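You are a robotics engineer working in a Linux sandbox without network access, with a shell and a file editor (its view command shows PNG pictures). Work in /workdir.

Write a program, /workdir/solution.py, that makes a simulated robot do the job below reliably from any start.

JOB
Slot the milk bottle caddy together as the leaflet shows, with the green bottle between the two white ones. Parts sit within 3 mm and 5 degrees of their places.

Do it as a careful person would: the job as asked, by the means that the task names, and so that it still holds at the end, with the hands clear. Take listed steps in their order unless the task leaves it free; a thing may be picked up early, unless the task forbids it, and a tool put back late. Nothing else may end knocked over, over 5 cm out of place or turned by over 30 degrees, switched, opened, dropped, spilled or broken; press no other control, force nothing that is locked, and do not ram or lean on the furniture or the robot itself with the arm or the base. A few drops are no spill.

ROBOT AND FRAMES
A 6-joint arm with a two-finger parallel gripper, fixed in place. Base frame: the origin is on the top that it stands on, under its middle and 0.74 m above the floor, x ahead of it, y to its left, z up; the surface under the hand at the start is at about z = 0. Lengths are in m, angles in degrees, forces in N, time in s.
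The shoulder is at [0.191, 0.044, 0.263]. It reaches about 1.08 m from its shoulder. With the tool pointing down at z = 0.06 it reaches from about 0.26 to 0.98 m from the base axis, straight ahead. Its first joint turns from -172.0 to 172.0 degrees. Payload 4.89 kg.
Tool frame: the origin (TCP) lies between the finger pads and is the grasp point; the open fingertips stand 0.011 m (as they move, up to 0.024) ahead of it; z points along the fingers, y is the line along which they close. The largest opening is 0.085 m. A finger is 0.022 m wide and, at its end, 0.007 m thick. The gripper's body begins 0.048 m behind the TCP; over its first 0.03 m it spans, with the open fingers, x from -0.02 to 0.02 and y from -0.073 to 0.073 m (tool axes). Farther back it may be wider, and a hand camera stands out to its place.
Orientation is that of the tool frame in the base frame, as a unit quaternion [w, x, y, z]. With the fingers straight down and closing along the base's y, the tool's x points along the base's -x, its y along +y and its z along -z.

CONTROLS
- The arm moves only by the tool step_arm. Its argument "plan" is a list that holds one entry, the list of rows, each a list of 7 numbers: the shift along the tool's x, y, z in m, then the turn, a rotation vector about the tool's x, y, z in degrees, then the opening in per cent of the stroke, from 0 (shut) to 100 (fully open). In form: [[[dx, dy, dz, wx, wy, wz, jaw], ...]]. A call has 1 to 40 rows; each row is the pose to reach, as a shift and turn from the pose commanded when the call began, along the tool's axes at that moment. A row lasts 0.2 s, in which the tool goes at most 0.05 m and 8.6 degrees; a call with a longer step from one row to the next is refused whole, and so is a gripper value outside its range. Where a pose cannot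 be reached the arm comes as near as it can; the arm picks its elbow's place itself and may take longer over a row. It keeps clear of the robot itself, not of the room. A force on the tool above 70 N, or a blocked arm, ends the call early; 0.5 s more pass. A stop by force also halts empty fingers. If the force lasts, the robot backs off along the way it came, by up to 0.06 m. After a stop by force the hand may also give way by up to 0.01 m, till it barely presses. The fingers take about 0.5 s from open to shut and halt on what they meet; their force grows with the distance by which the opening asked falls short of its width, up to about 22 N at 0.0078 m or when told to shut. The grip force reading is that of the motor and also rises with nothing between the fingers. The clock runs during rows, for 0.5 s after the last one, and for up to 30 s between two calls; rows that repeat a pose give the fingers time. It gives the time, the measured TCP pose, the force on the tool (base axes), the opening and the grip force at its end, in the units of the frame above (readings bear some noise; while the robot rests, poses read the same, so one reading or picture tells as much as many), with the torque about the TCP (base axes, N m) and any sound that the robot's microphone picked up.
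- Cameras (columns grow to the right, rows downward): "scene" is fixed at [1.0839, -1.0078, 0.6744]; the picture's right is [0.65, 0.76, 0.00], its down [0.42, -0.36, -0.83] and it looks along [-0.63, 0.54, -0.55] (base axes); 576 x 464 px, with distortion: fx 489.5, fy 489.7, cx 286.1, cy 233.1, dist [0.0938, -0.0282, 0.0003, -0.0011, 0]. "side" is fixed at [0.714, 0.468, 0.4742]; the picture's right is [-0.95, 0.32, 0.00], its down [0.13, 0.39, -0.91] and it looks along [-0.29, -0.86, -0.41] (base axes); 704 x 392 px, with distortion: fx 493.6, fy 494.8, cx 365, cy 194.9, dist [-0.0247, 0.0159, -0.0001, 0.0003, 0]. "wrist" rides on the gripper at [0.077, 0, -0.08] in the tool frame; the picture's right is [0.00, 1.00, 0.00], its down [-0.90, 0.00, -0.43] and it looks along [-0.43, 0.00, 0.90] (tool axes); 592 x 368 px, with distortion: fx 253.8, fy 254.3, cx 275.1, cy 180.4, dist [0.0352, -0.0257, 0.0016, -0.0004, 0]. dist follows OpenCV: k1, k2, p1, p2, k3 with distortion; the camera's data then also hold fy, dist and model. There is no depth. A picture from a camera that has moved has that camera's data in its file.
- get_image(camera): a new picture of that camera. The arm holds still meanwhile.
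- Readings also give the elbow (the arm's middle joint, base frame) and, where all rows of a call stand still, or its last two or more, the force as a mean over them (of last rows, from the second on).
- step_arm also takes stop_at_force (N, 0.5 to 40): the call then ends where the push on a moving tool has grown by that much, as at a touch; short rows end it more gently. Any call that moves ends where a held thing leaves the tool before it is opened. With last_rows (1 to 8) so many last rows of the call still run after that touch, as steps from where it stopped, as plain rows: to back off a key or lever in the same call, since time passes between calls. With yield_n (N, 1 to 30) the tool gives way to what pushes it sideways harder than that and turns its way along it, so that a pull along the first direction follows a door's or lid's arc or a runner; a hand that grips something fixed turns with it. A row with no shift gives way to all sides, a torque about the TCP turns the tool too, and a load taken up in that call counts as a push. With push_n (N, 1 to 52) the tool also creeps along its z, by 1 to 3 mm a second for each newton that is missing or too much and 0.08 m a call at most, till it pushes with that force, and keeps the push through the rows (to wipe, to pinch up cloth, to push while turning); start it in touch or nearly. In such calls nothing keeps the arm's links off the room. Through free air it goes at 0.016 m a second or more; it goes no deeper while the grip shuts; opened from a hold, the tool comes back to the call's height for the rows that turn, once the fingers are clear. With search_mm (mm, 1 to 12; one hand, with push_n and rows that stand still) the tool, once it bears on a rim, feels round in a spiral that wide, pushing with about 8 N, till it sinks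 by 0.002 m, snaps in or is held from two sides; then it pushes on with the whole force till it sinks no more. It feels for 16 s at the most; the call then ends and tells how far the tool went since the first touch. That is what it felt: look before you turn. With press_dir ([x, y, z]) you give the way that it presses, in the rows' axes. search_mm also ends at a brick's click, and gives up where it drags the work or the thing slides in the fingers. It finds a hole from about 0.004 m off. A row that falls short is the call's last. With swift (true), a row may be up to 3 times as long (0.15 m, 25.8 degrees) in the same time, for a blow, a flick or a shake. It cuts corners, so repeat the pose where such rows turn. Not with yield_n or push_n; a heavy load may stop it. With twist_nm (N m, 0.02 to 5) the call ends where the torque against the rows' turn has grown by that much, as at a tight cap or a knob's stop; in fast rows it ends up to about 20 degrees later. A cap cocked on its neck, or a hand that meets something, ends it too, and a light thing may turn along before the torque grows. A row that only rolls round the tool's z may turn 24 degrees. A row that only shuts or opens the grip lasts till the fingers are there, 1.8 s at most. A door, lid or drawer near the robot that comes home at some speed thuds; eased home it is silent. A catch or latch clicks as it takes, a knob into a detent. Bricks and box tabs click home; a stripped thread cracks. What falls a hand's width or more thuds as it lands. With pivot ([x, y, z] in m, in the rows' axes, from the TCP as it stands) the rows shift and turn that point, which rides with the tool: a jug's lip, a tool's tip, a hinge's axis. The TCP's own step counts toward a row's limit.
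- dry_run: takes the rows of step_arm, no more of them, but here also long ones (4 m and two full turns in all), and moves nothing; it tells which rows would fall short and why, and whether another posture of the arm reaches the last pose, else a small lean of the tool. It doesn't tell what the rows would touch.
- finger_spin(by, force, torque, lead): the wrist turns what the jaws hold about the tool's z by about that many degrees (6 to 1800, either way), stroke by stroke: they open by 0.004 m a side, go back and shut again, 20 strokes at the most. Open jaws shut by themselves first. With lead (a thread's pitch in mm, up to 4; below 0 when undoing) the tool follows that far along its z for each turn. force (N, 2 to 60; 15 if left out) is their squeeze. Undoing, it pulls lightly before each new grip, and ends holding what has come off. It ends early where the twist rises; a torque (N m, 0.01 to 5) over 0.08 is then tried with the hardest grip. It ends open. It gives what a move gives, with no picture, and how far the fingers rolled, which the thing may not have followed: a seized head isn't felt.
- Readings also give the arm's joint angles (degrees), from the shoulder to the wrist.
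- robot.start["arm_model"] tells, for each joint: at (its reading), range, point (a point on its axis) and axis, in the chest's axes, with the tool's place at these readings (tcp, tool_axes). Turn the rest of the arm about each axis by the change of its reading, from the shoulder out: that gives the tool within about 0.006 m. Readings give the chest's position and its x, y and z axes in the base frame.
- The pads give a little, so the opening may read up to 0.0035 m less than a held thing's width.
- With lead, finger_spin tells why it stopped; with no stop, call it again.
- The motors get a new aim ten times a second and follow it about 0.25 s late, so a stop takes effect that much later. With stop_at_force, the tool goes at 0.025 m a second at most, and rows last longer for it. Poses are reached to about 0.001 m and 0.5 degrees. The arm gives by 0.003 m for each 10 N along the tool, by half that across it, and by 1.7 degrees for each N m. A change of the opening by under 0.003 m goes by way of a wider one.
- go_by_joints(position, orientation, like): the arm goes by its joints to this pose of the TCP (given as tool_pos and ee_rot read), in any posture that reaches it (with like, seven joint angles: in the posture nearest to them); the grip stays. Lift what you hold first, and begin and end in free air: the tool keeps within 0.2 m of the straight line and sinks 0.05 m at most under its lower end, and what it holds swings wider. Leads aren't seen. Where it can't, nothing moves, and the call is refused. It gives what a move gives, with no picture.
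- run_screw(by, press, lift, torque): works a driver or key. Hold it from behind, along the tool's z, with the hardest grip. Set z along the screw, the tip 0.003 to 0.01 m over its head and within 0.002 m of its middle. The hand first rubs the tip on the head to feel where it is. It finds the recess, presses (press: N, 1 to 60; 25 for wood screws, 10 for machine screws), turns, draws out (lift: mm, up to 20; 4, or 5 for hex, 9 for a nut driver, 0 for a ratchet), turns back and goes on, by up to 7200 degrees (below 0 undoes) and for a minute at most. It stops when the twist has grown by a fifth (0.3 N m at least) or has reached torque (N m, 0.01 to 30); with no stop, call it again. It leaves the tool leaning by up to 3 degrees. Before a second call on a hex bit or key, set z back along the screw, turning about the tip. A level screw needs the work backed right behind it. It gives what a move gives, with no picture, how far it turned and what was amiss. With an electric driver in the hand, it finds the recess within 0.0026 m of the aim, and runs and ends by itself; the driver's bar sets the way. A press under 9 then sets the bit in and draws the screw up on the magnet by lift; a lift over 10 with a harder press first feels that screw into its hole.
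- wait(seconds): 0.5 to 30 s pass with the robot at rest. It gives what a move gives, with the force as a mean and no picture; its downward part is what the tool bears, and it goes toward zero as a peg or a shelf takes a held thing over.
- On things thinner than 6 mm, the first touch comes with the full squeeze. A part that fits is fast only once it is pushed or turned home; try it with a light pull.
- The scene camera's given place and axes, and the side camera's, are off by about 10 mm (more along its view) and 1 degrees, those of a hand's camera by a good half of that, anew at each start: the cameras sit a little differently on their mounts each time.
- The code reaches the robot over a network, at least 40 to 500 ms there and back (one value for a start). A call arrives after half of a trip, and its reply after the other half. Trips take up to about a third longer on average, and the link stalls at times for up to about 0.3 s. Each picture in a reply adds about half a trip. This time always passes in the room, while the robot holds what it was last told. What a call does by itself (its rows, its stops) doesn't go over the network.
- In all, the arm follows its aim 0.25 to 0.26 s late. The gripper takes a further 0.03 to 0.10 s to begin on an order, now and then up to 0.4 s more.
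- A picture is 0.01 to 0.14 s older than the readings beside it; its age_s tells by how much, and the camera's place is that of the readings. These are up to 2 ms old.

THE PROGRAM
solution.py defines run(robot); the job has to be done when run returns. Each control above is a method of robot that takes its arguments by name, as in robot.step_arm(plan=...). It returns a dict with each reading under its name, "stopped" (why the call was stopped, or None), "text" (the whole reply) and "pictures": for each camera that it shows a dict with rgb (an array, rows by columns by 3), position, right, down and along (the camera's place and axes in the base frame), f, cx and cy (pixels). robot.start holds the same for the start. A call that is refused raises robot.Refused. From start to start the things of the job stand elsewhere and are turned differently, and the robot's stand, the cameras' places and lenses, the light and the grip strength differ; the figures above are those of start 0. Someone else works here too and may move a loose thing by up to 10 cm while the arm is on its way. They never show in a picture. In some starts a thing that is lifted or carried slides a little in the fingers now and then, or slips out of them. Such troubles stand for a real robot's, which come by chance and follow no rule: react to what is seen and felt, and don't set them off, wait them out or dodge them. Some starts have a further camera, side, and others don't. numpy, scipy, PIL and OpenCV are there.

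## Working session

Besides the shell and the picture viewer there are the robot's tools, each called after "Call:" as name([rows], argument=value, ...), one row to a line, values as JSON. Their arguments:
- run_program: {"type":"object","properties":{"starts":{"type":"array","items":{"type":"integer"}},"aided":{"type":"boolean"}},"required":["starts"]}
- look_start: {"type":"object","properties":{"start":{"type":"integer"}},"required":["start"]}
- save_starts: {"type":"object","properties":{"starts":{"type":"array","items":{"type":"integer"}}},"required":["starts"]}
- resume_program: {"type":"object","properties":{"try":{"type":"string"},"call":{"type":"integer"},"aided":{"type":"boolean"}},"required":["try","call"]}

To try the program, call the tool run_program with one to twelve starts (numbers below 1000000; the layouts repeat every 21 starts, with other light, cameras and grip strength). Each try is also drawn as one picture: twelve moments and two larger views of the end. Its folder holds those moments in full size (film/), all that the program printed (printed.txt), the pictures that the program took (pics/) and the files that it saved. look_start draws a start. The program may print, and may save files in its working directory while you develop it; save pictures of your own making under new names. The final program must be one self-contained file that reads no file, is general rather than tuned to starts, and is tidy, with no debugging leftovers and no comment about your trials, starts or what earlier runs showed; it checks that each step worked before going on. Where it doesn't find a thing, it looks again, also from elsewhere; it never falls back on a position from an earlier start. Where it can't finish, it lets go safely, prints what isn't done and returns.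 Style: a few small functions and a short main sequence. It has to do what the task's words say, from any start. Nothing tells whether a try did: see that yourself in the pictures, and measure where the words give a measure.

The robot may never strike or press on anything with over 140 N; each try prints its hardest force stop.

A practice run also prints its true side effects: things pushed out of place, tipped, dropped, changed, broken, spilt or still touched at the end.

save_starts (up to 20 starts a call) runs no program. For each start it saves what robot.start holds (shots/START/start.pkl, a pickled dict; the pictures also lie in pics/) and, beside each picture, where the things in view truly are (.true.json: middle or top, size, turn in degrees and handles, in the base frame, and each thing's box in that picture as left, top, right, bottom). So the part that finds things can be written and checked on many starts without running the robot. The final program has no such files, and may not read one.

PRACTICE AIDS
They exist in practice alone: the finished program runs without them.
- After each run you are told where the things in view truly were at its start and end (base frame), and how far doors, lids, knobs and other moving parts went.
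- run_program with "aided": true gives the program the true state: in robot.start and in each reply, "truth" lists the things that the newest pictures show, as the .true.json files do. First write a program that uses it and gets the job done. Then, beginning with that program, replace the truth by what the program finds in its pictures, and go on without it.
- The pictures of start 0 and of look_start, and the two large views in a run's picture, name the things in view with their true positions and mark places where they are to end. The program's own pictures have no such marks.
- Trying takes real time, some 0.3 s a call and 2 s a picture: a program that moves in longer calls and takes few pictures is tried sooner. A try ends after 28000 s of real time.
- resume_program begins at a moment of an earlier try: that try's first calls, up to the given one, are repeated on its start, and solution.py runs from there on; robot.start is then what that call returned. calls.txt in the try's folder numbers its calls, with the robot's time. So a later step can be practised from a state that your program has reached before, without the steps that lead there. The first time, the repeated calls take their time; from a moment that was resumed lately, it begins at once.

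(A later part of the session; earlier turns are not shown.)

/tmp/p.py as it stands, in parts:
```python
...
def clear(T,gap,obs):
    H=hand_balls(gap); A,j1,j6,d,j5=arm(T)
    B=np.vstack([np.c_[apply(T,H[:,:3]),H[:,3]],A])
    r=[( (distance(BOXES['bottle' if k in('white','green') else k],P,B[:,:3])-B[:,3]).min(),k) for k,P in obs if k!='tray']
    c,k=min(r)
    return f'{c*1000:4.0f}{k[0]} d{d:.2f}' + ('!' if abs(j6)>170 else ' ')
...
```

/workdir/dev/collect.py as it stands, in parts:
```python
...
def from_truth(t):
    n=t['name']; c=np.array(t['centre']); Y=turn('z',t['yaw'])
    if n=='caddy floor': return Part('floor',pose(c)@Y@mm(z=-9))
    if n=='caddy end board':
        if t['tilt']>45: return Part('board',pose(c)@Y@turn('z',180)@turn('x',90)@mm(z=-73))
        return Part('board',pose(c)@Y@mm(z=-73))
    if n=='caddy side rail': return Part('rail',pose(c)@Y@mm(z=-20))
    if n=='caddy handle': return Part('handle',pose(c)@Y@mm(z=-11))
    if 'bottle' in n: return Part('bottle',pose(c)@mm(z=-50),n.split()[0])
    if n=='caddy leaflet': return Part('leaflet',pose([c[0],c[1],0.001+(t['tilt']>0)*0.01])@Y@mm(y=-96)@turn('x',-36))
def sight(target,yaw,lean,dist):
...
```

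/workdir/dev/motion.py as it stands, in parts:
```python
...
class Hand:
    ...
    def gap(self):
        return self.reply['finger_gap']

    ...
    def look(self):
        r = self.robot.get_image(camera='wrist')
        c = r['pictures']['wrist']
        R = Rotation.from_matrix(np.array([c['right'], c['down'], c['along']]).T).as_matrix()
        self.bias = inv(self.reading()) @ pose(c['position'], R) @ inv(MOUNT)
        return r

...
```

View /tmp/m1.png

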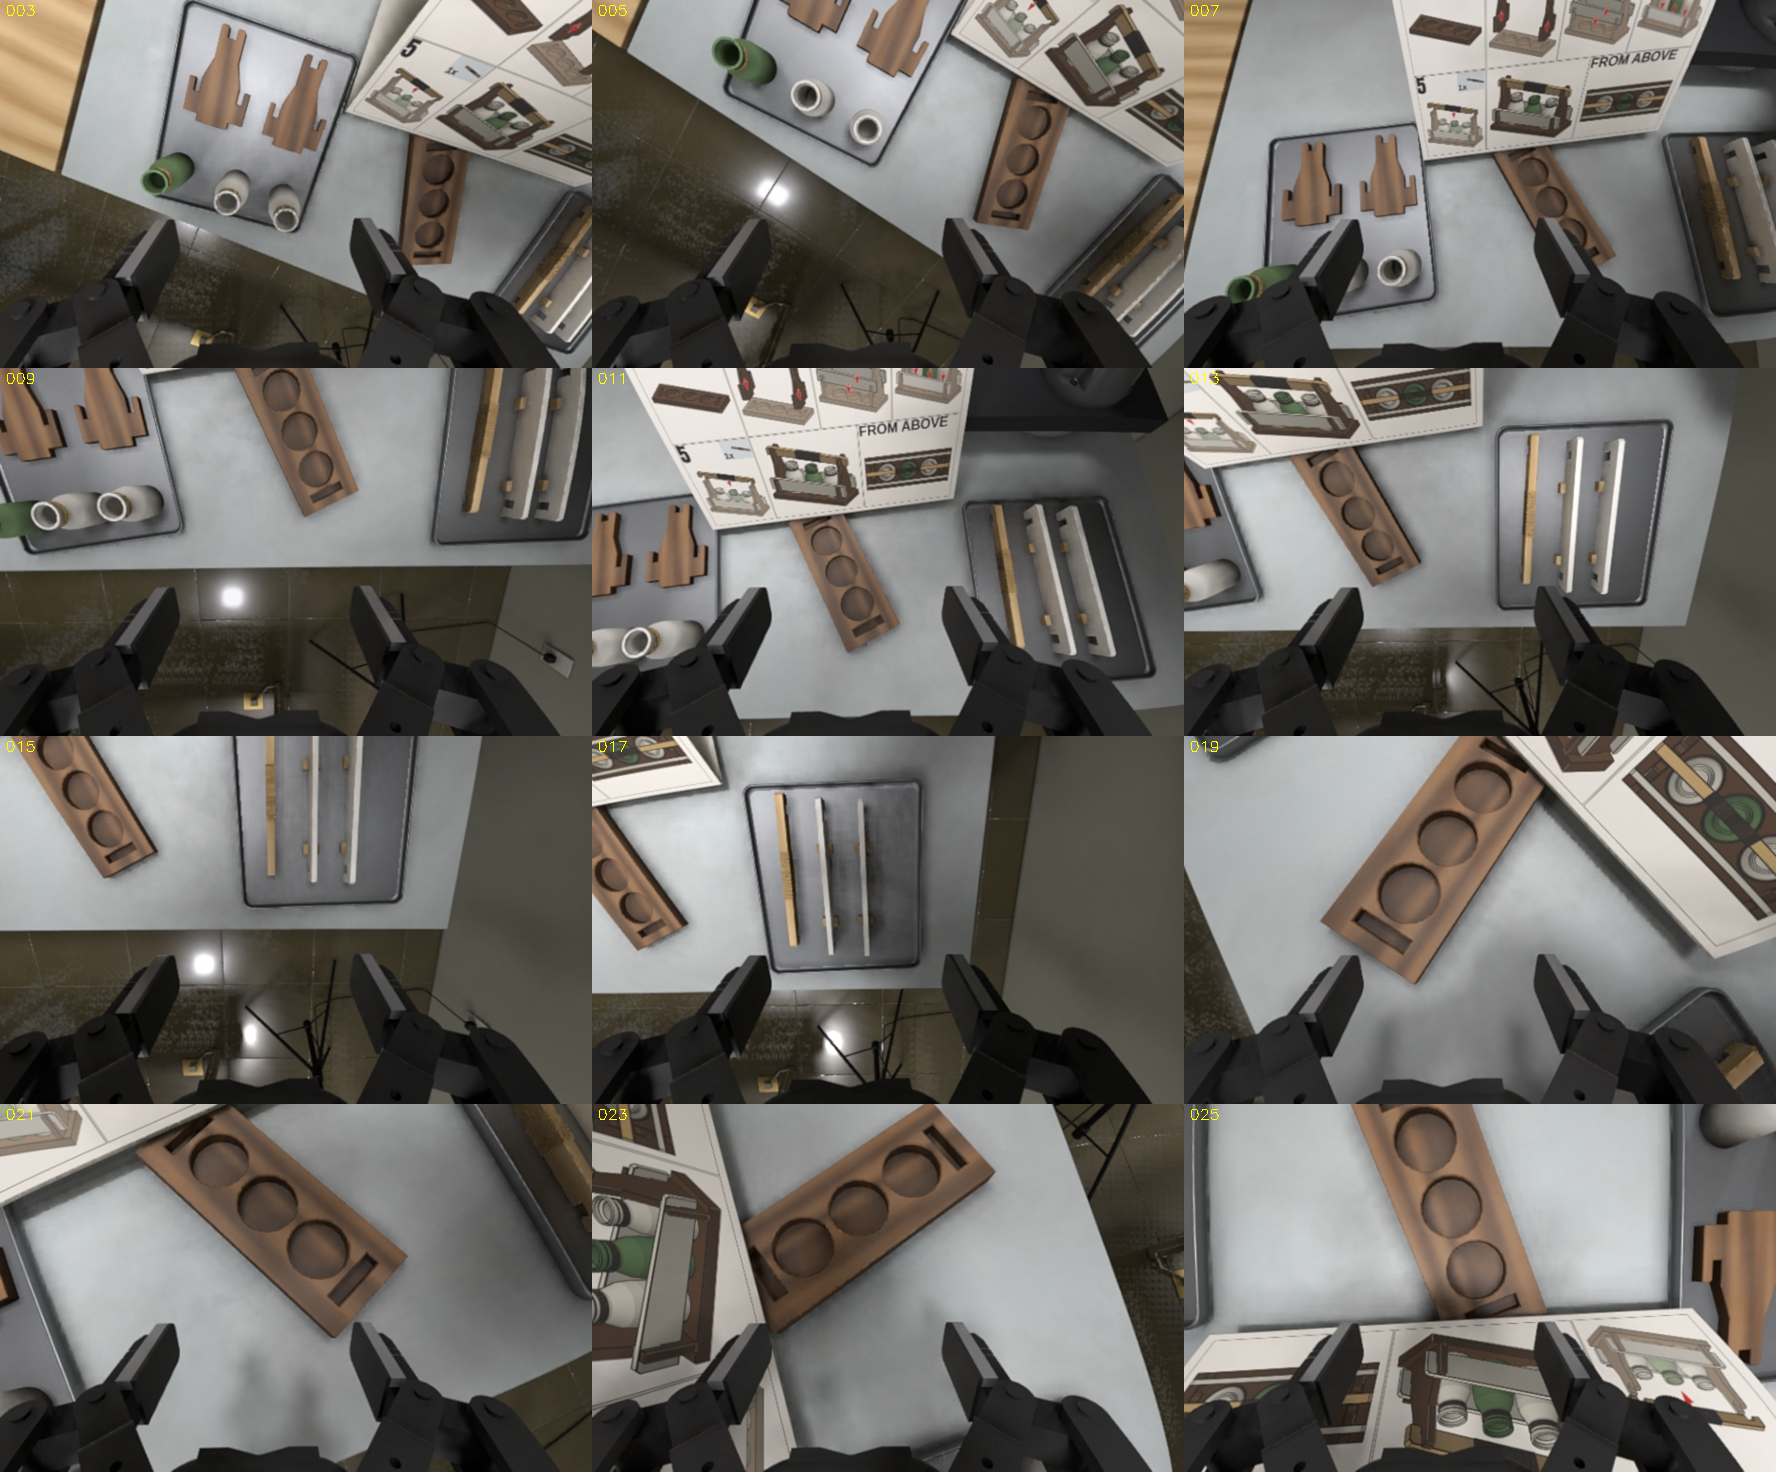

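View /tmp/m2.png

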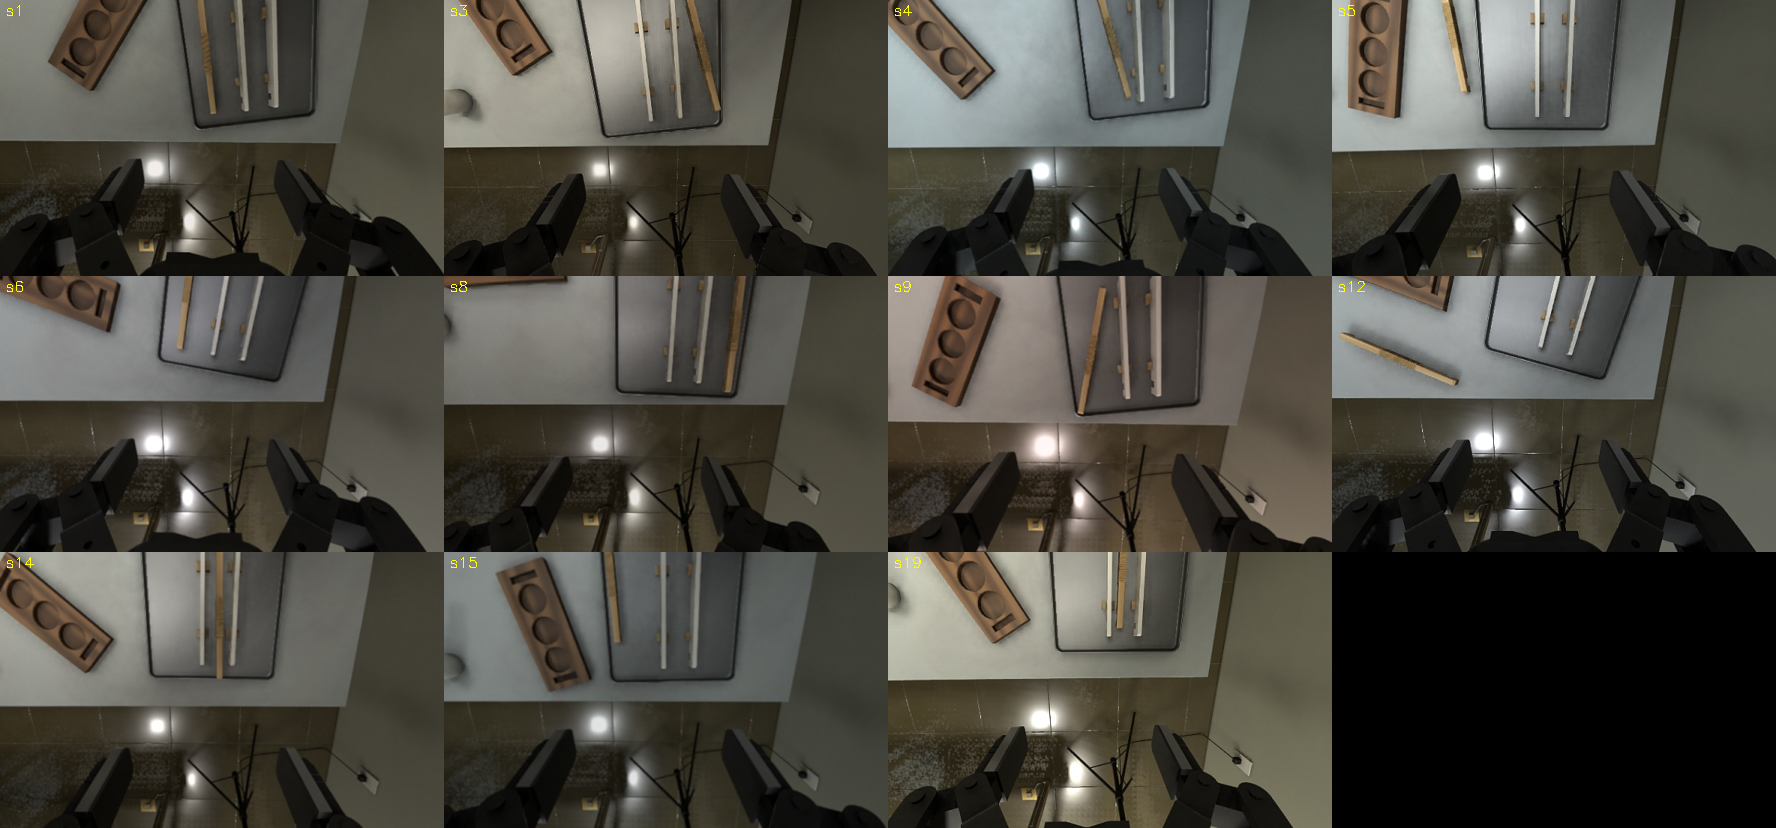

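```bash
mkdir -p /workdir/src && cd /workdir && cat > src/a_geo.py <<'E'
"""Slots the milk bottle caddy together: floor, end boards, side rails, bottles, handle.

Every part is found by fitting its edges to pictures of the wrist camera, whose
place on the hand is first measured on the caddy's floor. Poses are 4 x 4 matrices.
"""
from collections import namedtuple
from functools import lru_cache
from itertools import product

import cv2
import numpy as np
from scipy.spatial.transform import Rotation


# ---------------------------------------------------------------- poses

def pose(p=(0, 0, 0), R=np.eye(3)):
    T = np.eye(4)
    T[:3, :3], T[:3, 3] = R, p
    return T


def mm(x=0.0, y=0.0, z=0.0):
    return pose(np.array([x, y, z]) / 1000)


def turn(axis, degrees):
    return pose(R=cv2.Rodrigues(np.radians(degrees) * np.eye(3)['xyz'.index(axis)])[0])


def twist(v):
    """The pose for a shift (m) and a rotation vector (rad)."""
    return pose(v[:3], cv2.Rodrigues(np.array(v[3:6], float))[0])


def rotvec(T):
    return Rotation.from_matrix(T[:3, :3]).as_rotvec()


def inv(T):
    return pose(-T[:3, :3].T @ T[:3, 3], T[:3, :3].T)


def apply(T, X):
    return X @ T[:3, :3].T + T[:3, 3]


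def length(v):
    return np.linalg.norm(v, axis=-1)


def unit(v):
    return v / np.maximum(length(v), 1e-12)[..., None]


def ramp(x, low, high):
    return np.clip((x - low) / (high - low), 0, 1)


E
cat > src/b_shapes.py <<'E'
# ---------------------------------------------------------------- the parts' shapes (mm)

def mirrored(half):
    return half + [(-x, y) for x, y in half[::-1]]


def bar_outline(height, notch):
    return mirrored([(92.6, 0), (92.6, notch), (105.4, notch), (105.4, 0), (120, 0),
                     (120, height - 3), (117, height)])


def rim_edges(outline, level, side, hole=False):
    """Samples along the edge of a flat face: point, tangent, both faces' normals, sharp or not."""
    rows, corners = [], np.c_[outline, np.full(len(outline), level)]
    for a, b in zip(corners, np.roll(corners, -1, 0)):
        along, count = unit(b - a), max(1, round(length(b - a) / 4))
        wall = np.cross(along, (0, 0, -1 if hole else 1))
        rows += [[*(a + (b - a) * (i + 0.5) / count), *along, 0, 0, side, *wall, 1] for i in range(count)]
    return rows


def plate_edges(outline, low, high):
    rows = rim_edges(outline, low, -1) + rim_edges(outline, high, 1)
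    corners = np.c_[outline, np.zeros(len(outline))]
    for a, b, c in zip(np.roll(corners, 1, 0), corners, np.roll(corners, -1, 0)):
        if np.cross(b - a, c - b)[2] > 0:
            walls = unit(np.cross([b - a, c - b], (0, 0, 1)))
            rows += [[*b[:2], z, 0, 0, 1, *walls.ravel(), 1] for z in np.linspace(low + 2, high - 2, 3)]
    return rows


def upright_edges(outline, thickness):
    rows = np.array(plate_edges(outline, -thickness / 2, thickness / 2))
    return np.c_[apply(turn('x', 90), rows[:, :12].reshape(-1, 3)).reshape(-1, 12), rows[:, 12]]


def floor_edges():
    rows = plate_edges(mirrored([(120, -47), (120, 47)]), 0, 18)
    circle = 26.6 * np.exp(2j * np.pi * np.arange(30) / 30)
    for x in (-60, 0, 60):
        rows += rim_edges(np.c_[circle.real + x, circle.imag], 18, 1, hole=True)
    for x in (-99, 99):
        rows += rim_edges(np.add(mirrored([(6.9, -25.9), (6.9, 25.9)]), (x, 0)), 18, 1, hole=True)
    return rows


def bottle_edges():
    profile = np.array([(0, 0), (21, 0), (25, 4), (25, 56), (23.5, 64), (16.5, 80), (16.5, 92),
                        (17.5, 93), (17.5, 100), (14, 100), (14, 90)])
    steps = np.diff(profile, axis=0)
    normals = unit(np.c_[steps[:, 1], np.zeros(len(steps)), -steps[:, 0]])
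    rows = [[r, 0, z, 0, 1, 0, *normals[i], *normals[i + 1], z == 100] for i, (r, z) in enumerate(profile[1:-1])]
    for (r, z), step, n in list(zip(profile, steps, normals))[2:5]:
        facets = [apply(turn('z', a), n) for a in (-5, 5)]
        count = round(length(step) / 4)
        rows += [[r + s * step[0], 0, z + s * step[1], *unit(np.insert(step, 1, 0)), *facets[0], *facets[1], 0]
                 for s in (np.arange(count) + 0.5) / count]
    rows = np.array(rows)
    return np.vstack([np.c_[apply(turn('z', a), rows[:, :12].reshape(-1, 3)).reshape(-1, 12), rows[:, 12]]
                      for a in range(0, 360, 10)])


def box(x, y, z, rounding=0):
    """A box from its ranges: middle, half sizes and the radius of its upright corners, in m."""
    ranges = np.array([x, y, z])
    return np.r_[ranges.mean(1), np.ptp(ranges, axis=1) / 2, rounding] / 1000


BOARD_OUTLINE = mirrored([(25, 0), (25, 12), (47, 12), (47, 64), (38, 64), (38, 44), (29, 44), (29, 66),
                          (18, 100), (18, 143), (15, 146), (6.4, 146), (6.4, 130)])
EDGES = {'floor': np.array(floor_edges()), 'board': upright_edges(BOARD_OUTLINE, 12),
         'rail': upright_edges(bar_outline(40, 20), 8), 'handle': upright_edges(bar_outline(22, 10), 12),
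         'bottle': bottle_edges()}
BOXES = {
    'floor': [box((-120, 120), (-47, 47), (0, 18))],
    'board': [box(x, (-6, 6), z) for x, z in [
        ((-25, 25), (0, 12)), ((-47, 47), (12, 44)), ((-47, -38), (44, 64)), ((38, 47), (44, 64)),
        ((-29, 29), (44, 70)), ((-24, 24), (70, 90)), ((-18, 18), (90, 146))]],
    'rail': [box((-120, 120), (-4, 4), (0, 40))],
    'handle': [box((-120, 120), (-6, 6), (0, 22))],
    'bottle': [box((-25, 25), (-25, 25), (0, 72), 25), box((-18, 18), (-18, 18), (72, 100), 18)],
    'blocks': [box((x - 8, x + 8), (-13, 13), (0, 14)) for x in (-60, 60)],
    'leaflet': [box((-215, 215), (-2, 2), (0, 330))],
}
MIDDLE = {'floor': mm(z=9), 'board': mm(z=60), 'rail': mm(z=20), 'handle': mm(z=11), 'bottle': mm(z=50)}


class Part:
    def __init__(self, kind, T, colour=None):
        self.kind, self.T, self.colour = kind, T, colour

    def at(self, T):
        return Part(self.kind, T, self.colour)

    @property
    def middle(self):
        return (self.T @ MIDDLE[self.kind])[:3, 3]

    def distance(self, X):
        """Signed distance of points from the part."""
        b = np.array(BOXES[self.kind])
        q = np.abs(apply(inv(self.T), X)[:, None] - b[:, :3]) - b[:, 3:6]
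        flat = q[..., :2] + b[:, 6:]
        d = np.stack([length(np.maximum(flat, 0)) + np.minimum(flat.max(-1), 0) - b[:, 6], q[..., 2]], -1)
        return (length(np.maximum(d, 0)) + np.minimum(d.max(-1), 0)).min(1)

    def hides(self, X, eye, grow):
        """Whether the part, grown by this much, stands between the eye and the points."""
        b, back = np.array(BOXES[self.kind]), inv(self.T)
        half = b[:, 3:6] + grow - 0.25 * b[:, 6:] * (1, 1, 0)
        start, ray = apply(back, eye), apply(back, X)[:, None] - apply(back, eye) + 1e-9
        a, c = (b[:, :3] - half - start) / ray, (b[:, :3] + half - start) / ray
        enter, leave = np.minimum(a, c).max(-1), np.maximum(a, c).min(-1)
        return ((enter < leave) & (enter < 1) & (leave > 0)).any(1)


def tip(gap):
    """How far the fingertips stand ahead of the tool point at this opening."""
    return np.sqrt(0.057 ** 2 - (gap / 2 - 0.005) ** 2) - 0.0322


@lru_cache(None)
def hand_balls(gap):
    """The gripper and its camera as balls (x, y, z, radius) in the tool's frame."""
    g, t = gap * 500, tip(gap) * 1000
    side = [(x, g + 3.5, t - 3.5 - z, 3.5) for x in (-7.5, 0, 7.5) for z in (0, 7)]
    side += [(x, g + 6.5, t - z, 6.5) for x in (-5, 5) for z in (13, 22, 31)]
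    side += [(x, g + 7, t - 44, 8) for x in (-7, 7)]
    side += [(0, y, z, 9) for y, z in np.linspace((g + 22, t - 47), (60, -78), 6)]
    side += [(x, y, z, 8) for x in (-12, 12) for y, z in np.linspace((g + 6, t - 52), (16, -56), 3)]
    side += [(0, 22, -68, 21), (0, 45, -84, 14), (-43, 8, -88, 12), (-43, 8, -105, 12), (77, 4, -96, 20)]
    body = [(0, 0, z, 40) for z in range(-115, -260, -24)] + [(50, 0, -112, 10)]
    return np.array(side + [(x, -y, z, r) for x, y, z, r in side] + body) / 1000


E
cat > src/c_vision.py <<'E'
# ---------------------------------------------------------------- seeing

MOUNT = mm(76.6, 0, -80) @ turn('y', -25.46) @ turn('z', 90)
Trace = namedtuple('Trace', 'view points pixels normals offsets weights')


class View:
    """A picture of the wrist camera. Its given place is corrected by `fix`."""

    def __init__(self, picture, gap, fix, white=None):
        axes = np.array([picture['right'], picture['down'], picture['along']]).T
        self.given = pose(picture['position'], Rotation.from_matrix(axes).as_matrix())
        self.focal = np.array([picture['f'], picture['fy']])
        self.centre, self.dist = np.array([picture['cx'], picture['cy']]), np.array(picture['dist'])
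        self.raw, self.gap = picture['rgb'], max(gap, 0)
        self.adjust(fix, np.full(3, 160) if white is None else white)

    def adjust(self, fix, white):
        self.T, self.rgb = self.given @ fix, (self.raw / white).astype(np.float32)
        self.clear = np.ones(self.raw.shape[:2], np.float32)
        balls = hand_balls(round(self.gap, 3))
        X = apply(self.given @ inv(MOUNT), balls[:, :3])
        for u, depth, r in zip(self.project(X), apply(inv(self.T), X)[:, 2], balls[:, 3]):
            if depth > 0.04:
                cv2.circle(self.clear, u.astype(int).tolist(), int(self.focal[0] * (r + 0.002) / depth), 0, -1)

    def project(self, X, camera=None):
        q = apply(inv(self.T if camera is None else camera), X)
        x, y = np.moveaxis(q[..., :2] / np.maximum(q[..., 2:], 1e-4), -1, 0)
        k1, k2, p1, p2, k3 = self.dist
        r = np.minimum(x * x + y * y, 2.5)
        g = 1 + r * (k1 + r * (k2 + r * k3)) + 2 * np.clip(p1 * y + p2 * x, -0.01, 0.01)
        return np.stack([x * g + p2 * r, y * g + p1 * r], -1) * self.focal + self.centre

    def colours(self, u):
        return cv2.remap(self.rgb, u.astype(np.float32), None, cv2.INTER_CUBIC, borderMode=cv2.BORDER_REPLICATE)

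    def shows(self, u):
        inside = ((u > 2) & (u < np.array(self.clear.shape[::-1]) - 3)).all(-1)
        column, row = np.moveaxis(np.where(inside[..., None], u, 0).astype(int), -1, 0)
        return inside & (self.clear[row, column] > 0)


def table_colour(views):
    pixels = np.vstack([v.raw[:200:4, ::4].reshape(-1, 3) for v in views]).astype(float)
    light = pixels.sum(1)
    return np.median(pixels[(light > np.percentile(light, 55)) & (light < np.percentile(light, 90))], axis=0)


def likeness(rgb, colour):
    """From 0 to 1: how well pixels, scaled so that the table is white, suit a part's colour."""
    r, g, b = np.moveaxis(np.maximum(rgb, 0), -1, 0)
    warm, green = (r - b) / (r + b + 0.04), (2 * g - r - b) / (2 * g + r + b + 0.08)
    if colour == 'green':
        return ramp(green, 0.04, 0.1)
    if colour == 'white':
        return ramp(warm, 0.2, 0.13) * ramp(green, 0.07, 0.04) * ramp(g, 0.15, 0.3) * (0.5 + ramp(warm, 0, 0.03) / 2)
    return ramp(warm, 0.08, 0.2)


def visible_edges(part, eye):
    """Points and tangents (part's frame) of the edges that face the eye; on its outline, also the way out."""
    X, along, first, second, sharp = np.split(EDGES[part.kind], [3, 6, 9, 12], axis=1)
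    rays = unit(apply(inv(part.T), eye) - X / 1000)
    facing = np.sort([(first * rays).sum(1), (second * rays).sum(1)], axis=0)
    outline = (facing[0] < 0.03 * sharp[:, 0]) & (facing[1] > 0)
    keep = outline | (facing[0] > 0.1) & (sharp[:, 0] > 0)
    out = unit(first + second)
    return ((X - 0.3 * sharp * out) / 1000)[keep], along[keep], (out * outline[:, None])[keep]


def trace(view, part, others, reach):
    """Looks across each visible edge of a part, up to `reach` pixels, for steps in colour."""
    eye = view.T[:3, 3]
    X, along, out = visible_edges(part, eye)
    W = apply(part.T, X)
    keep = view.shows(view.project(W)) & ~part.hides(W, eye, -0.002)
    for other in others:
        keep &= ~other.hides(W, eye, 0.0005)
    if keep.sum() < 3:
        return None
    W, along, out = W[keep], along[keep] @ part.T[:3, :3].T, out[keep] @ part.T[:3, :3].T
    u = view.project(W)
    t = unit(view.project(W + 1e-4 * along) - u)
    n = t[:, ::-1] * (1, -1)
    n *= np.where(((view.project(W + 1e-4 * out) - u) * n).sum(1) < 0, -1, 1)[:, None]
    s = np.arange(-reach - 2, reach + 2.1, 0.5)
    strip = np.mean([view.colours((u + k * t)[:, None] + s[:, None] * n[:, None]) for k in (-1, 0, 1)], axis=0)
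    slope = length(strip[:, 2:] - strip[:, :-2])
    before, here, after = slope[:, 2:-4], slope[:, 3:-3], slope[:, 4:-2]
    offsets = s[4:-4] + 0.25 * (before - after) / np.minimum(before - 2 * here + after, -1e-6)
    alike = likeness(strip, part.colour)
    beyond = np.where(out.any(1)[:, None], 1 - 0.5 * alike[:, 8:], alike[:, 8:])
    weights = ((here > before) & (here >= after)) * here ** 2 / (here ** 2 + 0.07 ** 2) * alike[:, :-8] * beyond
    best = np.argsort(-weights, axis=1)[:, :4]
    return Trace(view, W, u, n, np.take_along_axis(offsets, best, 1), np.take_along_axis(weights, best, 1))


def agreement(traces, width=0.8):
    """The share of the expected edges that are seen in their place."""
    seen = [(t.weights * np.exp(-0.5 * (t.offsets / width) ** 2)).max(1) for t in traces if t]
    return np.concatenate(seen).sum() / (sum(map(len, seen)) + 5) if seen else 0.0


def best_step(traces, predict, now, widths, starts):
    """Moves the unknowns (in standard deviations of their prior) to where the edges agree best."""
    J = np.vstack([np.array([((predict(t, 0.01 * e) - t.pixels) * t.normals).sum(1) / 0.01
                             for e in np.eye(len(now))]).T for t in traces])
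    every = len(J) // 400 + 1 if starts > 1 else 1
    offsets, weights = (np.vstack(a)[::every] for a in ([t.offsets for t in traces], [t.weights for t in traces]))
    J, trust = J[::every], every / 1.5 ** 2
    steps = np.random.default_rng(0).normal(size=(starts, len(now))) * (np.arange(starts) > 0)[:, None]
    for width in widths:
        w = weights * np.exp(-0.5 * ((offsets - (steps @ J.T)[..., None]) / width) ** 2)
        support = w.max(-1).sum(-1) * every / 3 - ((steps + now) ** 2).sum(1) / 2
        w = w ** 2 / (w.sum(-1, keepdims=True) + 0.05) * trust
        A = (J.T * w.sum(-1)[:, None]) @ J + np.eye(len(now))
        steps = np.linalg.solve(A, ((w * offsets).sum(-1) @ J - now)[..., None])[..., 0]
    return now + steps[support.argmax()]


def fit(parts, views, others, spread, frame=None, reach=10):
    """The rigid motion that best lays parts on their edges in the views, and their agreement there.

    `spread` tells how far they may have shifted (mm) along and turned (degrees) about the axes of `frame`.
    """
    frame = pose(parts[0].middle) if frame is None else frame
    scale, now = np.r_[np.divide(spread[:3], 1000), np.radians(spread[3:])], np.zeros(6)

    def motion(d):
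        return frame @ twist(d * scale) @ inv(frame)

    def traces(pixels):
        group = [p.at(motion(now) @ p.T) for p in parts]
        found = [trace(v, p, others + [q for q in group if q is not p], pixels) for v in views for p in group]
        return [t for t in found if t]

    def predict(t, d):
        return t.view.project(apply(motion(now + d) @ inv(motion(now)), t.points))

    for pixels, widths, starts in ((reach, (3, 2, 2, 1.5, 1.5, 1, 1, 1), 60), (3, (1.2, 1, 0.8, 0.8), 1), (2, (0.7,) * 3, 1)):
        found = traces(pixels)
        if found:
            now = best_step(found, predict, now, widths, starts)
    return motion(now), agreement(traces(2))


def calibrate(floor, views, others, fix, white):
    """Fits the camera's place on the hand together with the floor's pose. Returns the new `fix`."""
    scale = np.r_[0.006, 0.006, 0.008, np.radians([0.7] * 3), 0.015, 0.015, 0.0003, np.radians([0.02, 0.02, 3])]
    start, now = floor.T, np.zeros(12)

    def unknowns(d):
        return fix @ twist((d * scale)[:6]), start @ twist((d * scale)[6:])

    def predict(t, d):
        camera, T = unknowns(now + d)
        return t.view.project(apply(T @ inv(floor.T), t.points), t.view.given @ camera)

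    for pixels, starts in ((24, 60), (10, 20), (4, 1), (2, 1), (2, 1)):
        found = [t for t in (trace(v, floor, others, pixels) for v in views) if t]
        now = best_step(found, predict, now, np.geomspace(pixels / 3, max(0.7, pixels / 12), 10), starts)
        camera, floor.T = unknowns(now)
        for view in views:
            view.adjust(camera, white)
    return camera


E
cat > dev/lab.py <<'E'
import sys,pickle,glob,time,os
for f in sorted(glob.glob('/workdir/src/[a-y]_*.py')): exec(compile(open(f).read(),f,'exec'))
np.set_printoptions(precision=2,suppress=True,linewidth=200)
def from_truth(t):
    n=t['name']; c=np.array(t['centre']); Y=turn('z',t['yaw'])
    if n=='caddy floor': return Part('floor',pose(c)@Y@mm(z=-9),'walnut')
    if n=='caddy end board':
        if t['tilt']>45: return Part('board',pose(c)@Y@turn('z',180)@turn('x',90)@mm(z=-73),'walnut')
        return Part('board',pose(c)@Y@mm(z=-73),'walnut')
    if n=='caddy side rail': return Part('rail',pose(c)@Y@mm(z=-20),'white')
    if n=='caddy handle': return Part('handle',pose(c)@Y@mm(z=-11),'oak')
    if 'bottle' in n: return Part('bottle',pose(c)@mm(z=-50),n.split()[0])
    if n=='caddy leaflet': return Part('leaflet',pose([c[0],c[1],0.001+(t['tilt']>0)*0.01])@Y@mm(y=-96)@turn('x',-36))
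def load(run):
    L=pickle.load(open(f'/workdir/runs/{run}/log.pkl','rb')); V=[]; gap=0.085; seen={}
    for i,(n,kw,r) in enumerate(L):
        if not isinstance(r,dict): continue
        gap=r.get('finger_gap',gap)
        if n=='get_image':
            p=dict(r['pictures']['wrist']); p['rgb']=cv2.imdecode(p['rgb'],1)
            v=View(p,gap,np.eye(4)); v.call=i; v.truth=r.get('truth',[]); V.append(v)
        if len(V)<=8:
            for t in r.get('truth',[]): seen.setdefault((t['name'],tuple(np.round(t['centre'],2))),t)
    return V,[p for p in map(from_truth,seen.values()) if p]
def draw(v,parts,others=(),k=2,mask=True):
    im=cv2.resize(np.clip(v.rgb*170,0,255).astype(np.uint8)[...,::-1],None,fx=k,fy=k,interpolation=cv2.INTER_CUBIC)
    if mask:
        c,_=cv2.findContours(cv2.resize((1-v.clear).astype(np.uint8),None,fx=k,fy=k),cv2.RETR_LIST,cv2.CHAIN_APPROX_SIMPLE); cv2.drawContours(im,c,-1,(255,0,0),1)
    for p in parts:
        if p.kind not in EDGES:
            for b in BOXES[p.kind]:
                X=np.array([b[:3]+b[3:6]*np.array(s) for s in [(-1,0,-1),(1,0,-1),(1,0,1),(-1,0,1),(-1,0,-1)]]); X=np.vstack([np.linspace(a,c,60) for a,c in zip(X,X[1:])])
                for u in v.project(apply(p.T,X)):
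                    if np.abs(u).max()<2000: cv2.circle(im,tuple(((u+.5)*k-.5).round().astype(int).tolist()),1,(255,0,255),-1)
            continue
        t=trace(v,p,[q for q in list(parts)+list(others) if q is not p],2)
        if t:
            s=(t.weights*np.exp(-.5*(t.offsets/.8)**2)).max(1)
            for u,a in zip(t.pixels,s): cv2.circle(im,tuple((((u+.5)*k-.5)*16).round().astype(int).tolist()),14,(0,255,0) if a>.3 else (0,0,255),-1,cv2.LINE_AA,4)
    cv2.putText(im,str(getattr(v,'call','')),(5,20),0,.7,(0,255,255),2)
    return im
def sheet(ims,cols,f='/tmp/m1.png'):
    ims=list(ims)
    while len(ims)%cols: ims.append(ims[0]*0)
    cv2.imwrite(f,np.vstack([np.hstack(ims[i:i+cols]) for i in range(0,len(ims),cols)]))
STARTS=[0,1,3,4,5,6,8,9,12,14,15,19]
E
cat > /tmp/t1.py <<'E'
exec(open('/workdir/dev/lab.py').read())
out={}
for s in STARTS:
    V,P=load(f'007_start{s}'); white=table_colour(V[:8])
    for v in V: v.adjust(np.eye(4),white)
    F0=[p for p in P if p.kind=='floor'][0]; F=F0.at(F0.T@mm(8,-7,0)@turn('z',2)); lf=[p for p in P if p.kind=='leaflet']
    t=time.time(); fix=calibrate(F,V[:12],lf,np.eye(4),white); t=time.time()-t
    E=inv(F0.T)@F.T
    print(s,white,'fix',fix[:3,3]*1000,np.degrees(rotvec(fix)),'err',E[:3,3]*1000,np.degrees(rotvec(E))[2].round(2),np.array([agreement([trace(v,F,lf,2)]) for v in V[:12]]),round(t,1))
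    out[s]=fix
pickle.dump(out,open('/tmp/fix.pkl','wb'))
E
python3 /tmp/t1.py
```

```text
0 [170. 169. 168.] fix [  4.     4.87 -10.35] [0.14 0.69 0.37] err [ 0.12  0.79 -0.14] 0.51 [0.64 0.67 0.52 0.61 0.46 0.54 0.69 0.68 0.61 0.5  0.56 0.49] 1.5
1 [123. 122. 112.] fix [-2.37  7.67 -8.38] [-0.39  0.24 -0.61] err [-0.74  1.18 -0.07] 0.15 [0.68 0.72 0.58 0.63 0.64 0.59 0.75 0.73 0.73 0.56 0.67 0.59] 1.7
3 [153. 149. 136.] fix [ 0.02 -0.82 -3.02] [-0.49 -0.64  0.03] err [ 0.65 -0.98 -0.1 ] 0.12 [0.74 0.78 0.78 0.65 0.67 0.75 0.78 0.76 0.7  0.65 0.65 0.61] 1.5
4 [158. 169. 167.] fix [ -3.44   0.66 -15.86] [0.04 0.95 0.22] err [ 0.74  0.58 -0.11] 0.11 [0.62 0.73 0.6  0.57 0.56 0.59 0.67 0.68 0.53 0.62 0.59 0.7 ] 1.6
5 [163. 168. 163.] fix [3.3  2.87 7.88] [ 0.14 -0.17  1.04] err [ 0.18 -0.78 -0.22] -0.29 [0.76 0.73 0.59 0.65 0.62 0.75 0.76 0.78 0.73 0.59 0.7  0.6 ] 1.7
6 [132. 132. 132.] fix [ 3.69  4.98 -9.35] [-0.06 -0.41 -0.09] err [ 0.09  0.22 -0.21] 0.24 [0.53 0.63 0.6  0.54 0.56 0.58 0.66 0.59 0.54 0.65 0.5  0.72] 1.4
8 [124. 121. 114.] fix [  9.04  -6.28 -10.19] [-0.17  0.16 -0.01] err [ 0.08  0.56 -0.15] -0.01 [0.62 0.7  0.66 0.81 0.69 0.6  0.77 0.63 0.54 0.66 0.58 0.65] 1.4
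9 [150. 137. 128.] fix [ 0.14  0.85 10.08] [-0.02 -0.51 -0.55] err [ 1.65 -1.23 -0.25] -0.46 [0.68 0.73 0.57 0.61 0.61 0.52 0.72 0.71 0.68 0.59 0.69 0.57] 1.4
12 [145. 149. 148.] fix [  1.36   3.76 -11.64] [-0.35  0.3  -0.13] err [-0.79  0.26 -0.18] 0.27 [0.69 0.69 0.76 0.79 0.64 0.66 0.67 0.74 0.62 0.72 0.6  0.67] 1.5
14 [148. 145. 136.] fix [ 1.92 -9.99  2.67] [ 0.55 -0.24  0.12] err [-0.83  0.89 -0.25] 0.17 [0.52 0.69 0.56 0.62 0.56 0.66 0.63 0.66 0.54 0.62 0.48 0.58] 1.4
15 [113. 116. 113.] fix [ 0.09 -0.23  5.04] [ 0.21  0.4  -0.17] err [-0.79 -0.66 -0.19] -0.49 [0.58 0.61 0.6  0.55 0.53 0.48 0.63 0.66 0.54 0.55 0.59 0.47] 1.7
19 [178. 175. 158.] fix [  2.89  -2.13 -15.8 ] [-0.09  0.31  0.5 ] err [-0.43  0.06 -0.02] 0.47 [0.7  0.76 0.77 0.61 0.68 0.61 0.73 0.78 0.67 0.6  0.61 0.67] 1.8
```

```bash
cd /workdir && cat > /tmp/t2.py <<'E'
exec(open('/workdir/dev/lab.py').read())
FIX=pickle.load(open('/tmp/fix.pkl','rb'))
for s in (8,9):
    V,P=load(f'007_start{s}'); white=table_colour(V[:8])
    for v in V: v.adjust(FIX[s],white)
    for p in P:
        if p.kind=='leaflet': continue
        t=time.time(); M,a=fit([p],V,[q for q in P if q is not p],(3,3,2,.01,.01,2 if p.kind!='bottle' else .01),reach=6)
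        m=p.middle; p.T=M@p.T
        print(s,p.kind,p.colour,(p.middle-m)*1000,np.degrees(rotvec(M))[2].round(2),round(a,2),round(time.time()-t,1))
    if s==8: sheet([draw(V[i],P,k=1.5) for i in (0,5,13,14,15,17)],2)
E
python3 /tmp/t2.py
```

```text
8 floor walnut [ 0.58 -0.04 -0.1 ] -0.02 0.65 1.0
8 board walnut [0.49 0.81 0.14] 0.19 0.59 0.6
8 rail white [0.94 0.12 0.04] -0.3 0.47 0.8
8 board walnut [0.28 0.84 0.58] 0.07 0.61 0.7
8 rail white [0.39 0.02 0.23] -0.23 0.47 0.7
8 handle oak [0.97 0.07 0.45] 0.33 0.57 0.7
8 bottle white [0.53 0.07 0.88] 0.0 0.41 0.7
8 bottle green [-0.    0.93  0.36] 0.0 0.52 0.6
8 bottle white [-0.14  0.77  0.77] -0.0 0.42 0.6
9 floor walnut [ 0.86 -1.83 -0.22] -0.45 0.65 0.9
9 board walnut [ 1.03 -1.    0.22] 0.42 0.6 0.6
9 rail white [ 0.57 -1.04 -0.02] -0.05 0.42 0.7
9 board walnut [ 0.88 -1.17  0.21] 0.44 0.61 0.7
9 rail white [ 0.71 -1.45  0.23] 0.06 0.41 0.7
9 handle oak [ 0.75 -1.57 -0.16] -0.32 0.6 0.7
9 bottle white [ 0.27 -1.56  0.45] -0.0 0.36 0.6
9 bottle green [ 0.22 -0.63  0.6 ] 0.0 0.57 0.6
9 bottle white [ 0.23 -1.41  0.48] 0.0 0.4 0.6
```

View /tmp/m1.png

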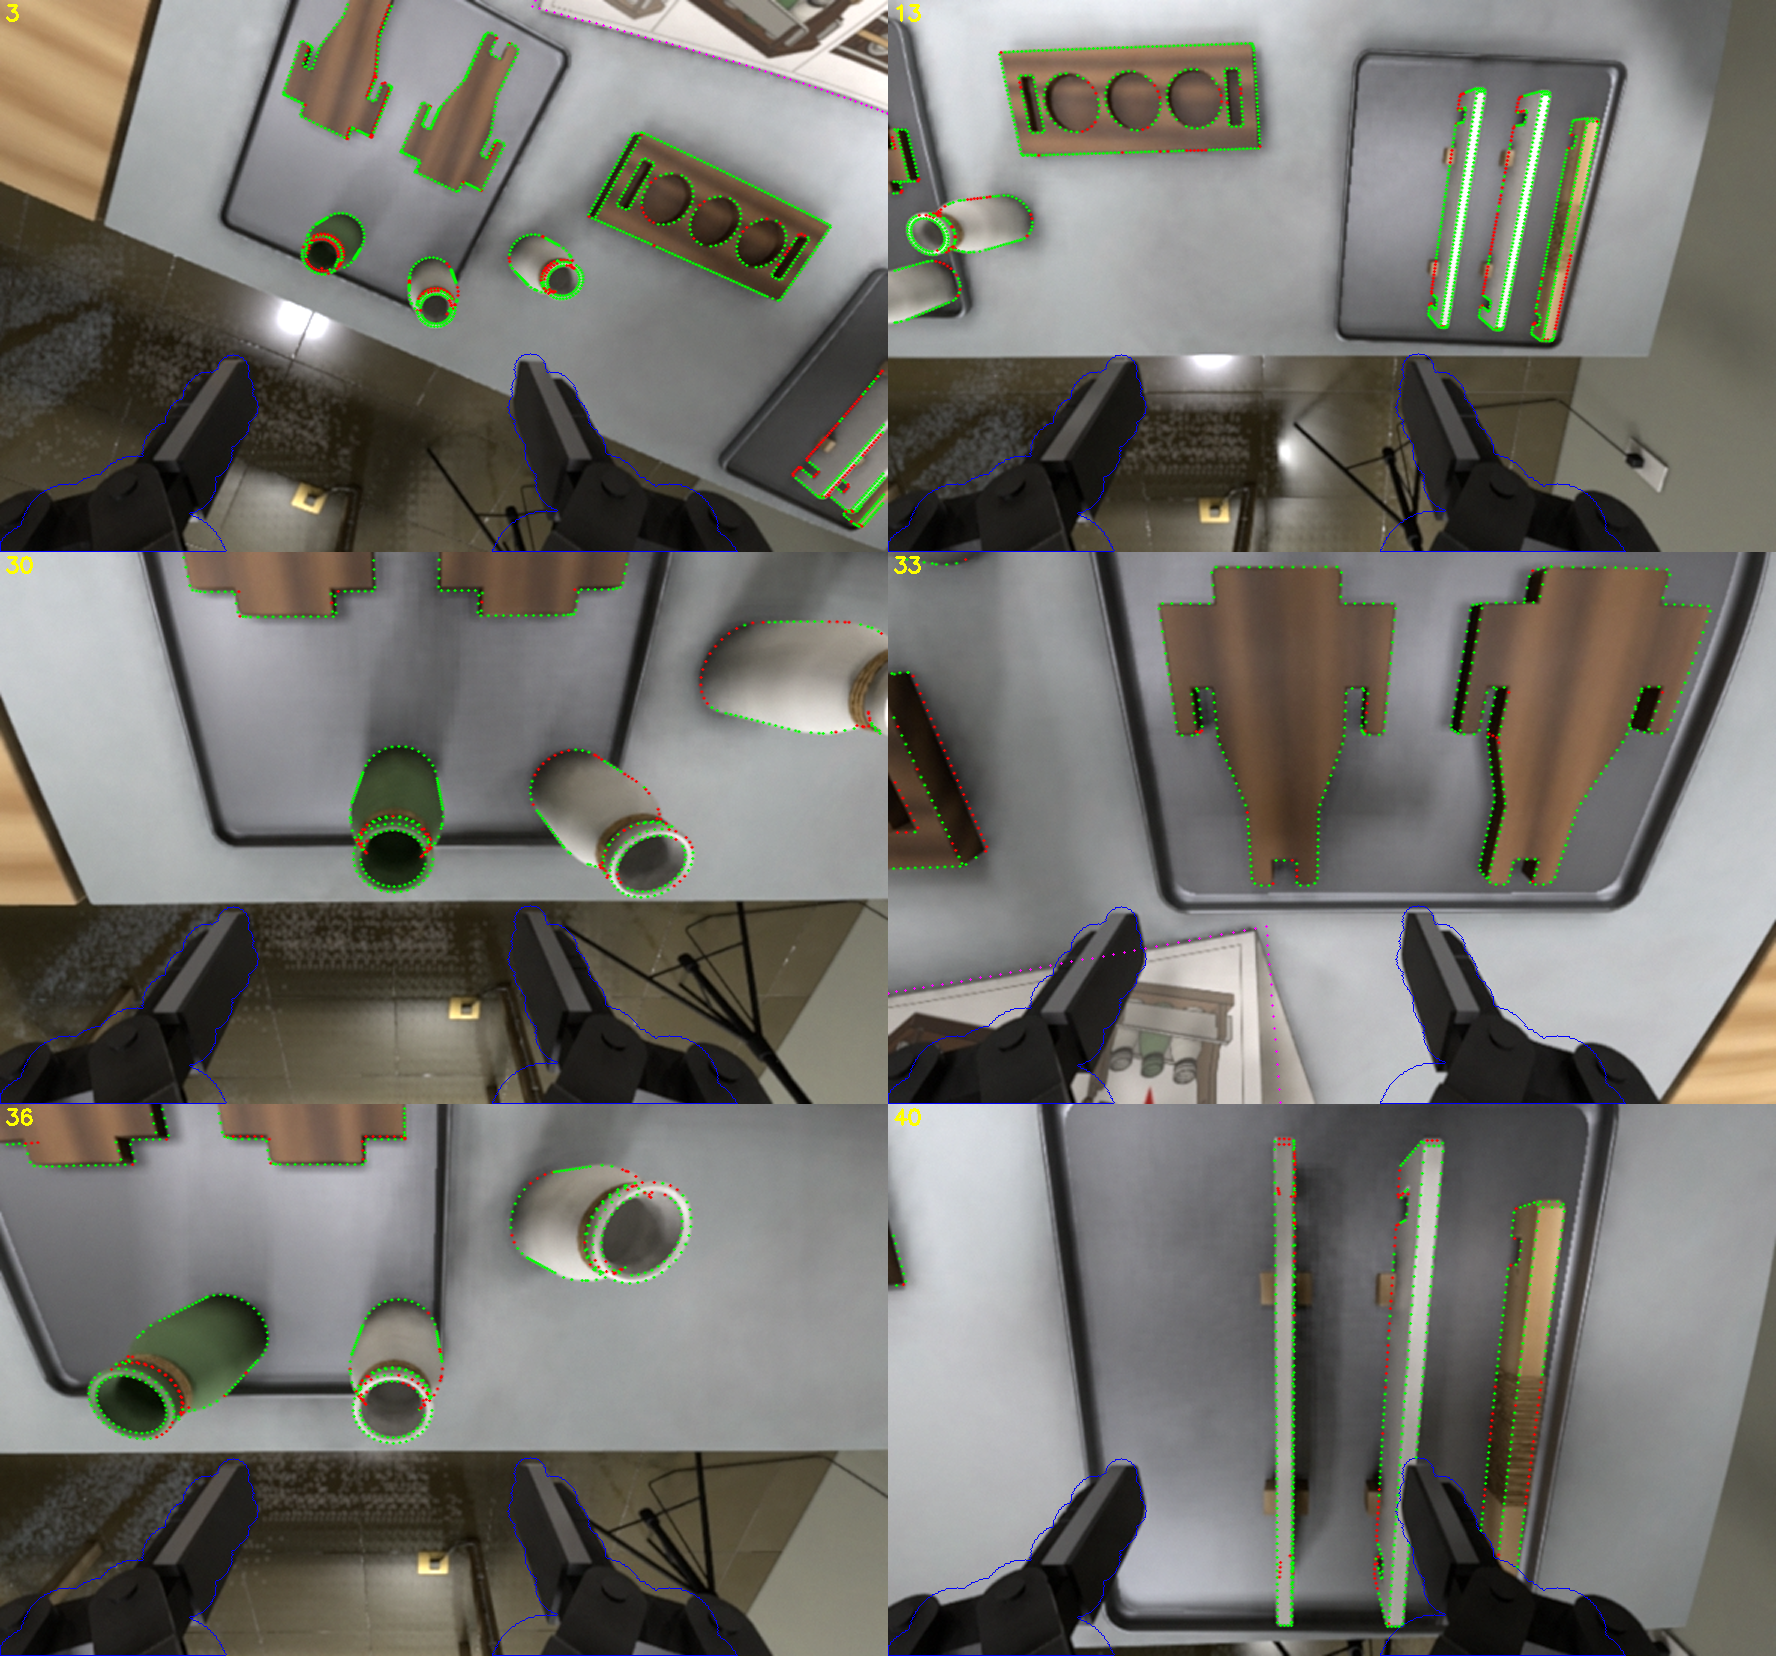

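```bash
cd /workdir && cat > /tmp/t3.py <<'E'
exec(open('/workdir/dev/lab.py').read())
from scipy.optimize import least_squares
FIX=pickle.load(open('/tmp/fix.pkl','rb'))
for s in (8,9,3,12):
    V,P=load(f'007_start{s}'); white=table_colour(V[:8])
    for v in V: v.adjust(FIX[s],white)
    Q=[p for p in P if p.kind in('floor','board','handle')]
    for p in Q:
        M,a=fit([p],V,[q for q in P if q is not p],(3,3,2,.01,.01,2),reach=6); p.T=M@p.T
    D=[]
    for iv,v in enumerate(V):
        for ip,p in enumerate(Q):
            t=trace(v,p,[q for q in P if q is not p],3)
            if t is None: continue
            k=(t.weights*np.exp(-.5*(t.offsets/1.5)**2)).argmax(1); i=np.arange(len(k)); ok=(t.weights[i,k]>.5)
            D.append((iv,ip,t.points[ok],(t.pixels+t.normals*t.offsets[i,k][:,None])[ok],t.normals[ok]))
    f0,c0,d0=V[0].focal.copy(),V[0].centre.copy(),V[0].dist.copy()
    def res(x,mode):
        out=[]
        for iv,ip,X,u,n in D:
            v=V[iv]
            if mode: v.focal=f0*(1+x[-5:-3]); v.centre=c0+x[-3:-1]*250; v.dist=d0+[x[-1],0,0,0,0]
            else: v.focal,v.centre,v.dist=f0,c0,d0
            a=x[6+4*ip:10+4*ip]; B=pose(Q[ip].middle); M=B@twist(np.r_[a[:3],0,0,a[3]])@inv(B)
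            out.append(((v.project(apply(M,X),v.T@twist(x[:6]))-u)*n).sum(1))
        return out
    for mode in (0,1):
        x=least_squares(lambda x:np.concatenate(res(x,mode)),np.zeros(6+4*len(Q)+5*mode),loss='cauchy',f_scale=.4,x_scale=1e-3).x
        r=res(x,mode); print(s,mode,'mad',round(1.48*np.median(abs(np.concatenate(r))),3),'dfix',x[:3]*1000,np.degrees(x[3:6]),'floor',x[6:9]*1000,'intr',x[-5:]*[100,100,250,250,100] if mode else '')
        print('    ',np.array([1.48*np.median(abs(np.concatenate([a for a,d in zip(r,D) if d[0]==iv]+[[0]]))) for iv in range(len(V))]))
E
python3 /tmp/t3.py
```

```text
8 0 mad 0.446 dfix [-0.04  0.17  0.19] [ 0.04  0.03 -0.01] floor [-0.03  0.1  -0.01] intr 
     [0.41 0.63 0.3  0.39 0.37 0.56 0.48 0.61 0.64 0.33 0.59 0.38 0.54 0.36 0.4  0.45 0.48 0.75 0.55 0.52]
8 1 mad 0.439 dfix [-0.04 -0.02  0.47] [ 0.19  0.04 -0.02] floor [-0.    0.11 -0.14] intr [ 0.05  0.08 -0.01 -0.85 -0.06]
     [0.43 0.58 0.26 0.41 0.34 0.54 0.42 0.7  0.71 0.33 0.57 0.37 0.52 0.42 0.46 0.47 0.44 0.87 0.52 0.5 ]
9 0 mad 0.454 dfix [0.07 0.13 0.17] [ 0.04 -0.02 -0.  ] floor [-0.09 -0.01 -0.12] intr 
     [0.49 0.38 0.41 0.48 0.43 0.37 0.38 0.38 0.36 0.73 0.3  0.75 0.49 0.5  0.46 0.53 0.45 0.74 0.93 0.89]
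9 1 mad 0.451 dfix [-0.14  0.05 -0.13] [ 0.04 -0.07  0.01] floor [-0.07  0.01 -0.12] intr [ 0.11  0.14 -0.46 -0.12 -0.01]
     [0.47 0.35 0.38 0.49 0.42 0.4  0.32 0.39 0.34 0.74 0.3  0.8  0.49 0.5  0.5  0.55 0.46 0.76 0.8  0.71]
3 0 mad 0.337 dfix [-0.02  0.13  0.17] [ 0.02 -0.   -0.  ] floor [-0.02 -0.06 -0.09] intr 
     [0.26 0.38 0.23 0.41 0.36 0.24 0.26 0.32 0.62 0.45 0.3  0.77 0.34]
3 1 mad 0.331 dfix [-0.18  0.17  0.4 ] [ 0.01 -0.03 -0.  ] floor [-0.03 -0.04 -0.23] intr [ 0.01 -0.01 -0.29  0.06 -0.07]
     [0.24 0.39 0.23 0.4  0.35 0.23 0.26 0.37 0.62 0.36 0.31 0.75 0.33]
12 0 mad 0.368 dfix [-0.    0.21  0.4 ] [ 0.05 -0.    0.02] floor [-0.05 -0.01 -0.23] intr 
     [0.29 0.26 0.34 0.27 0.36 0.31 0.34 0.33 0.56 0.52 0.55 0.48 0.56]
12 1 mad 0.348 dfix [-0.06 -0.04  1.19] [0.08 0.   0.03] floor [-0.12  0.02 -0.11] intr [-0.2  -0.16  0.01 -0.28 -0.11]
     [0.33 0.32 0.32 0.27 0.32 0.31 0.36 0.36 0.44 0.31 0.54 0.41 0.47]
```

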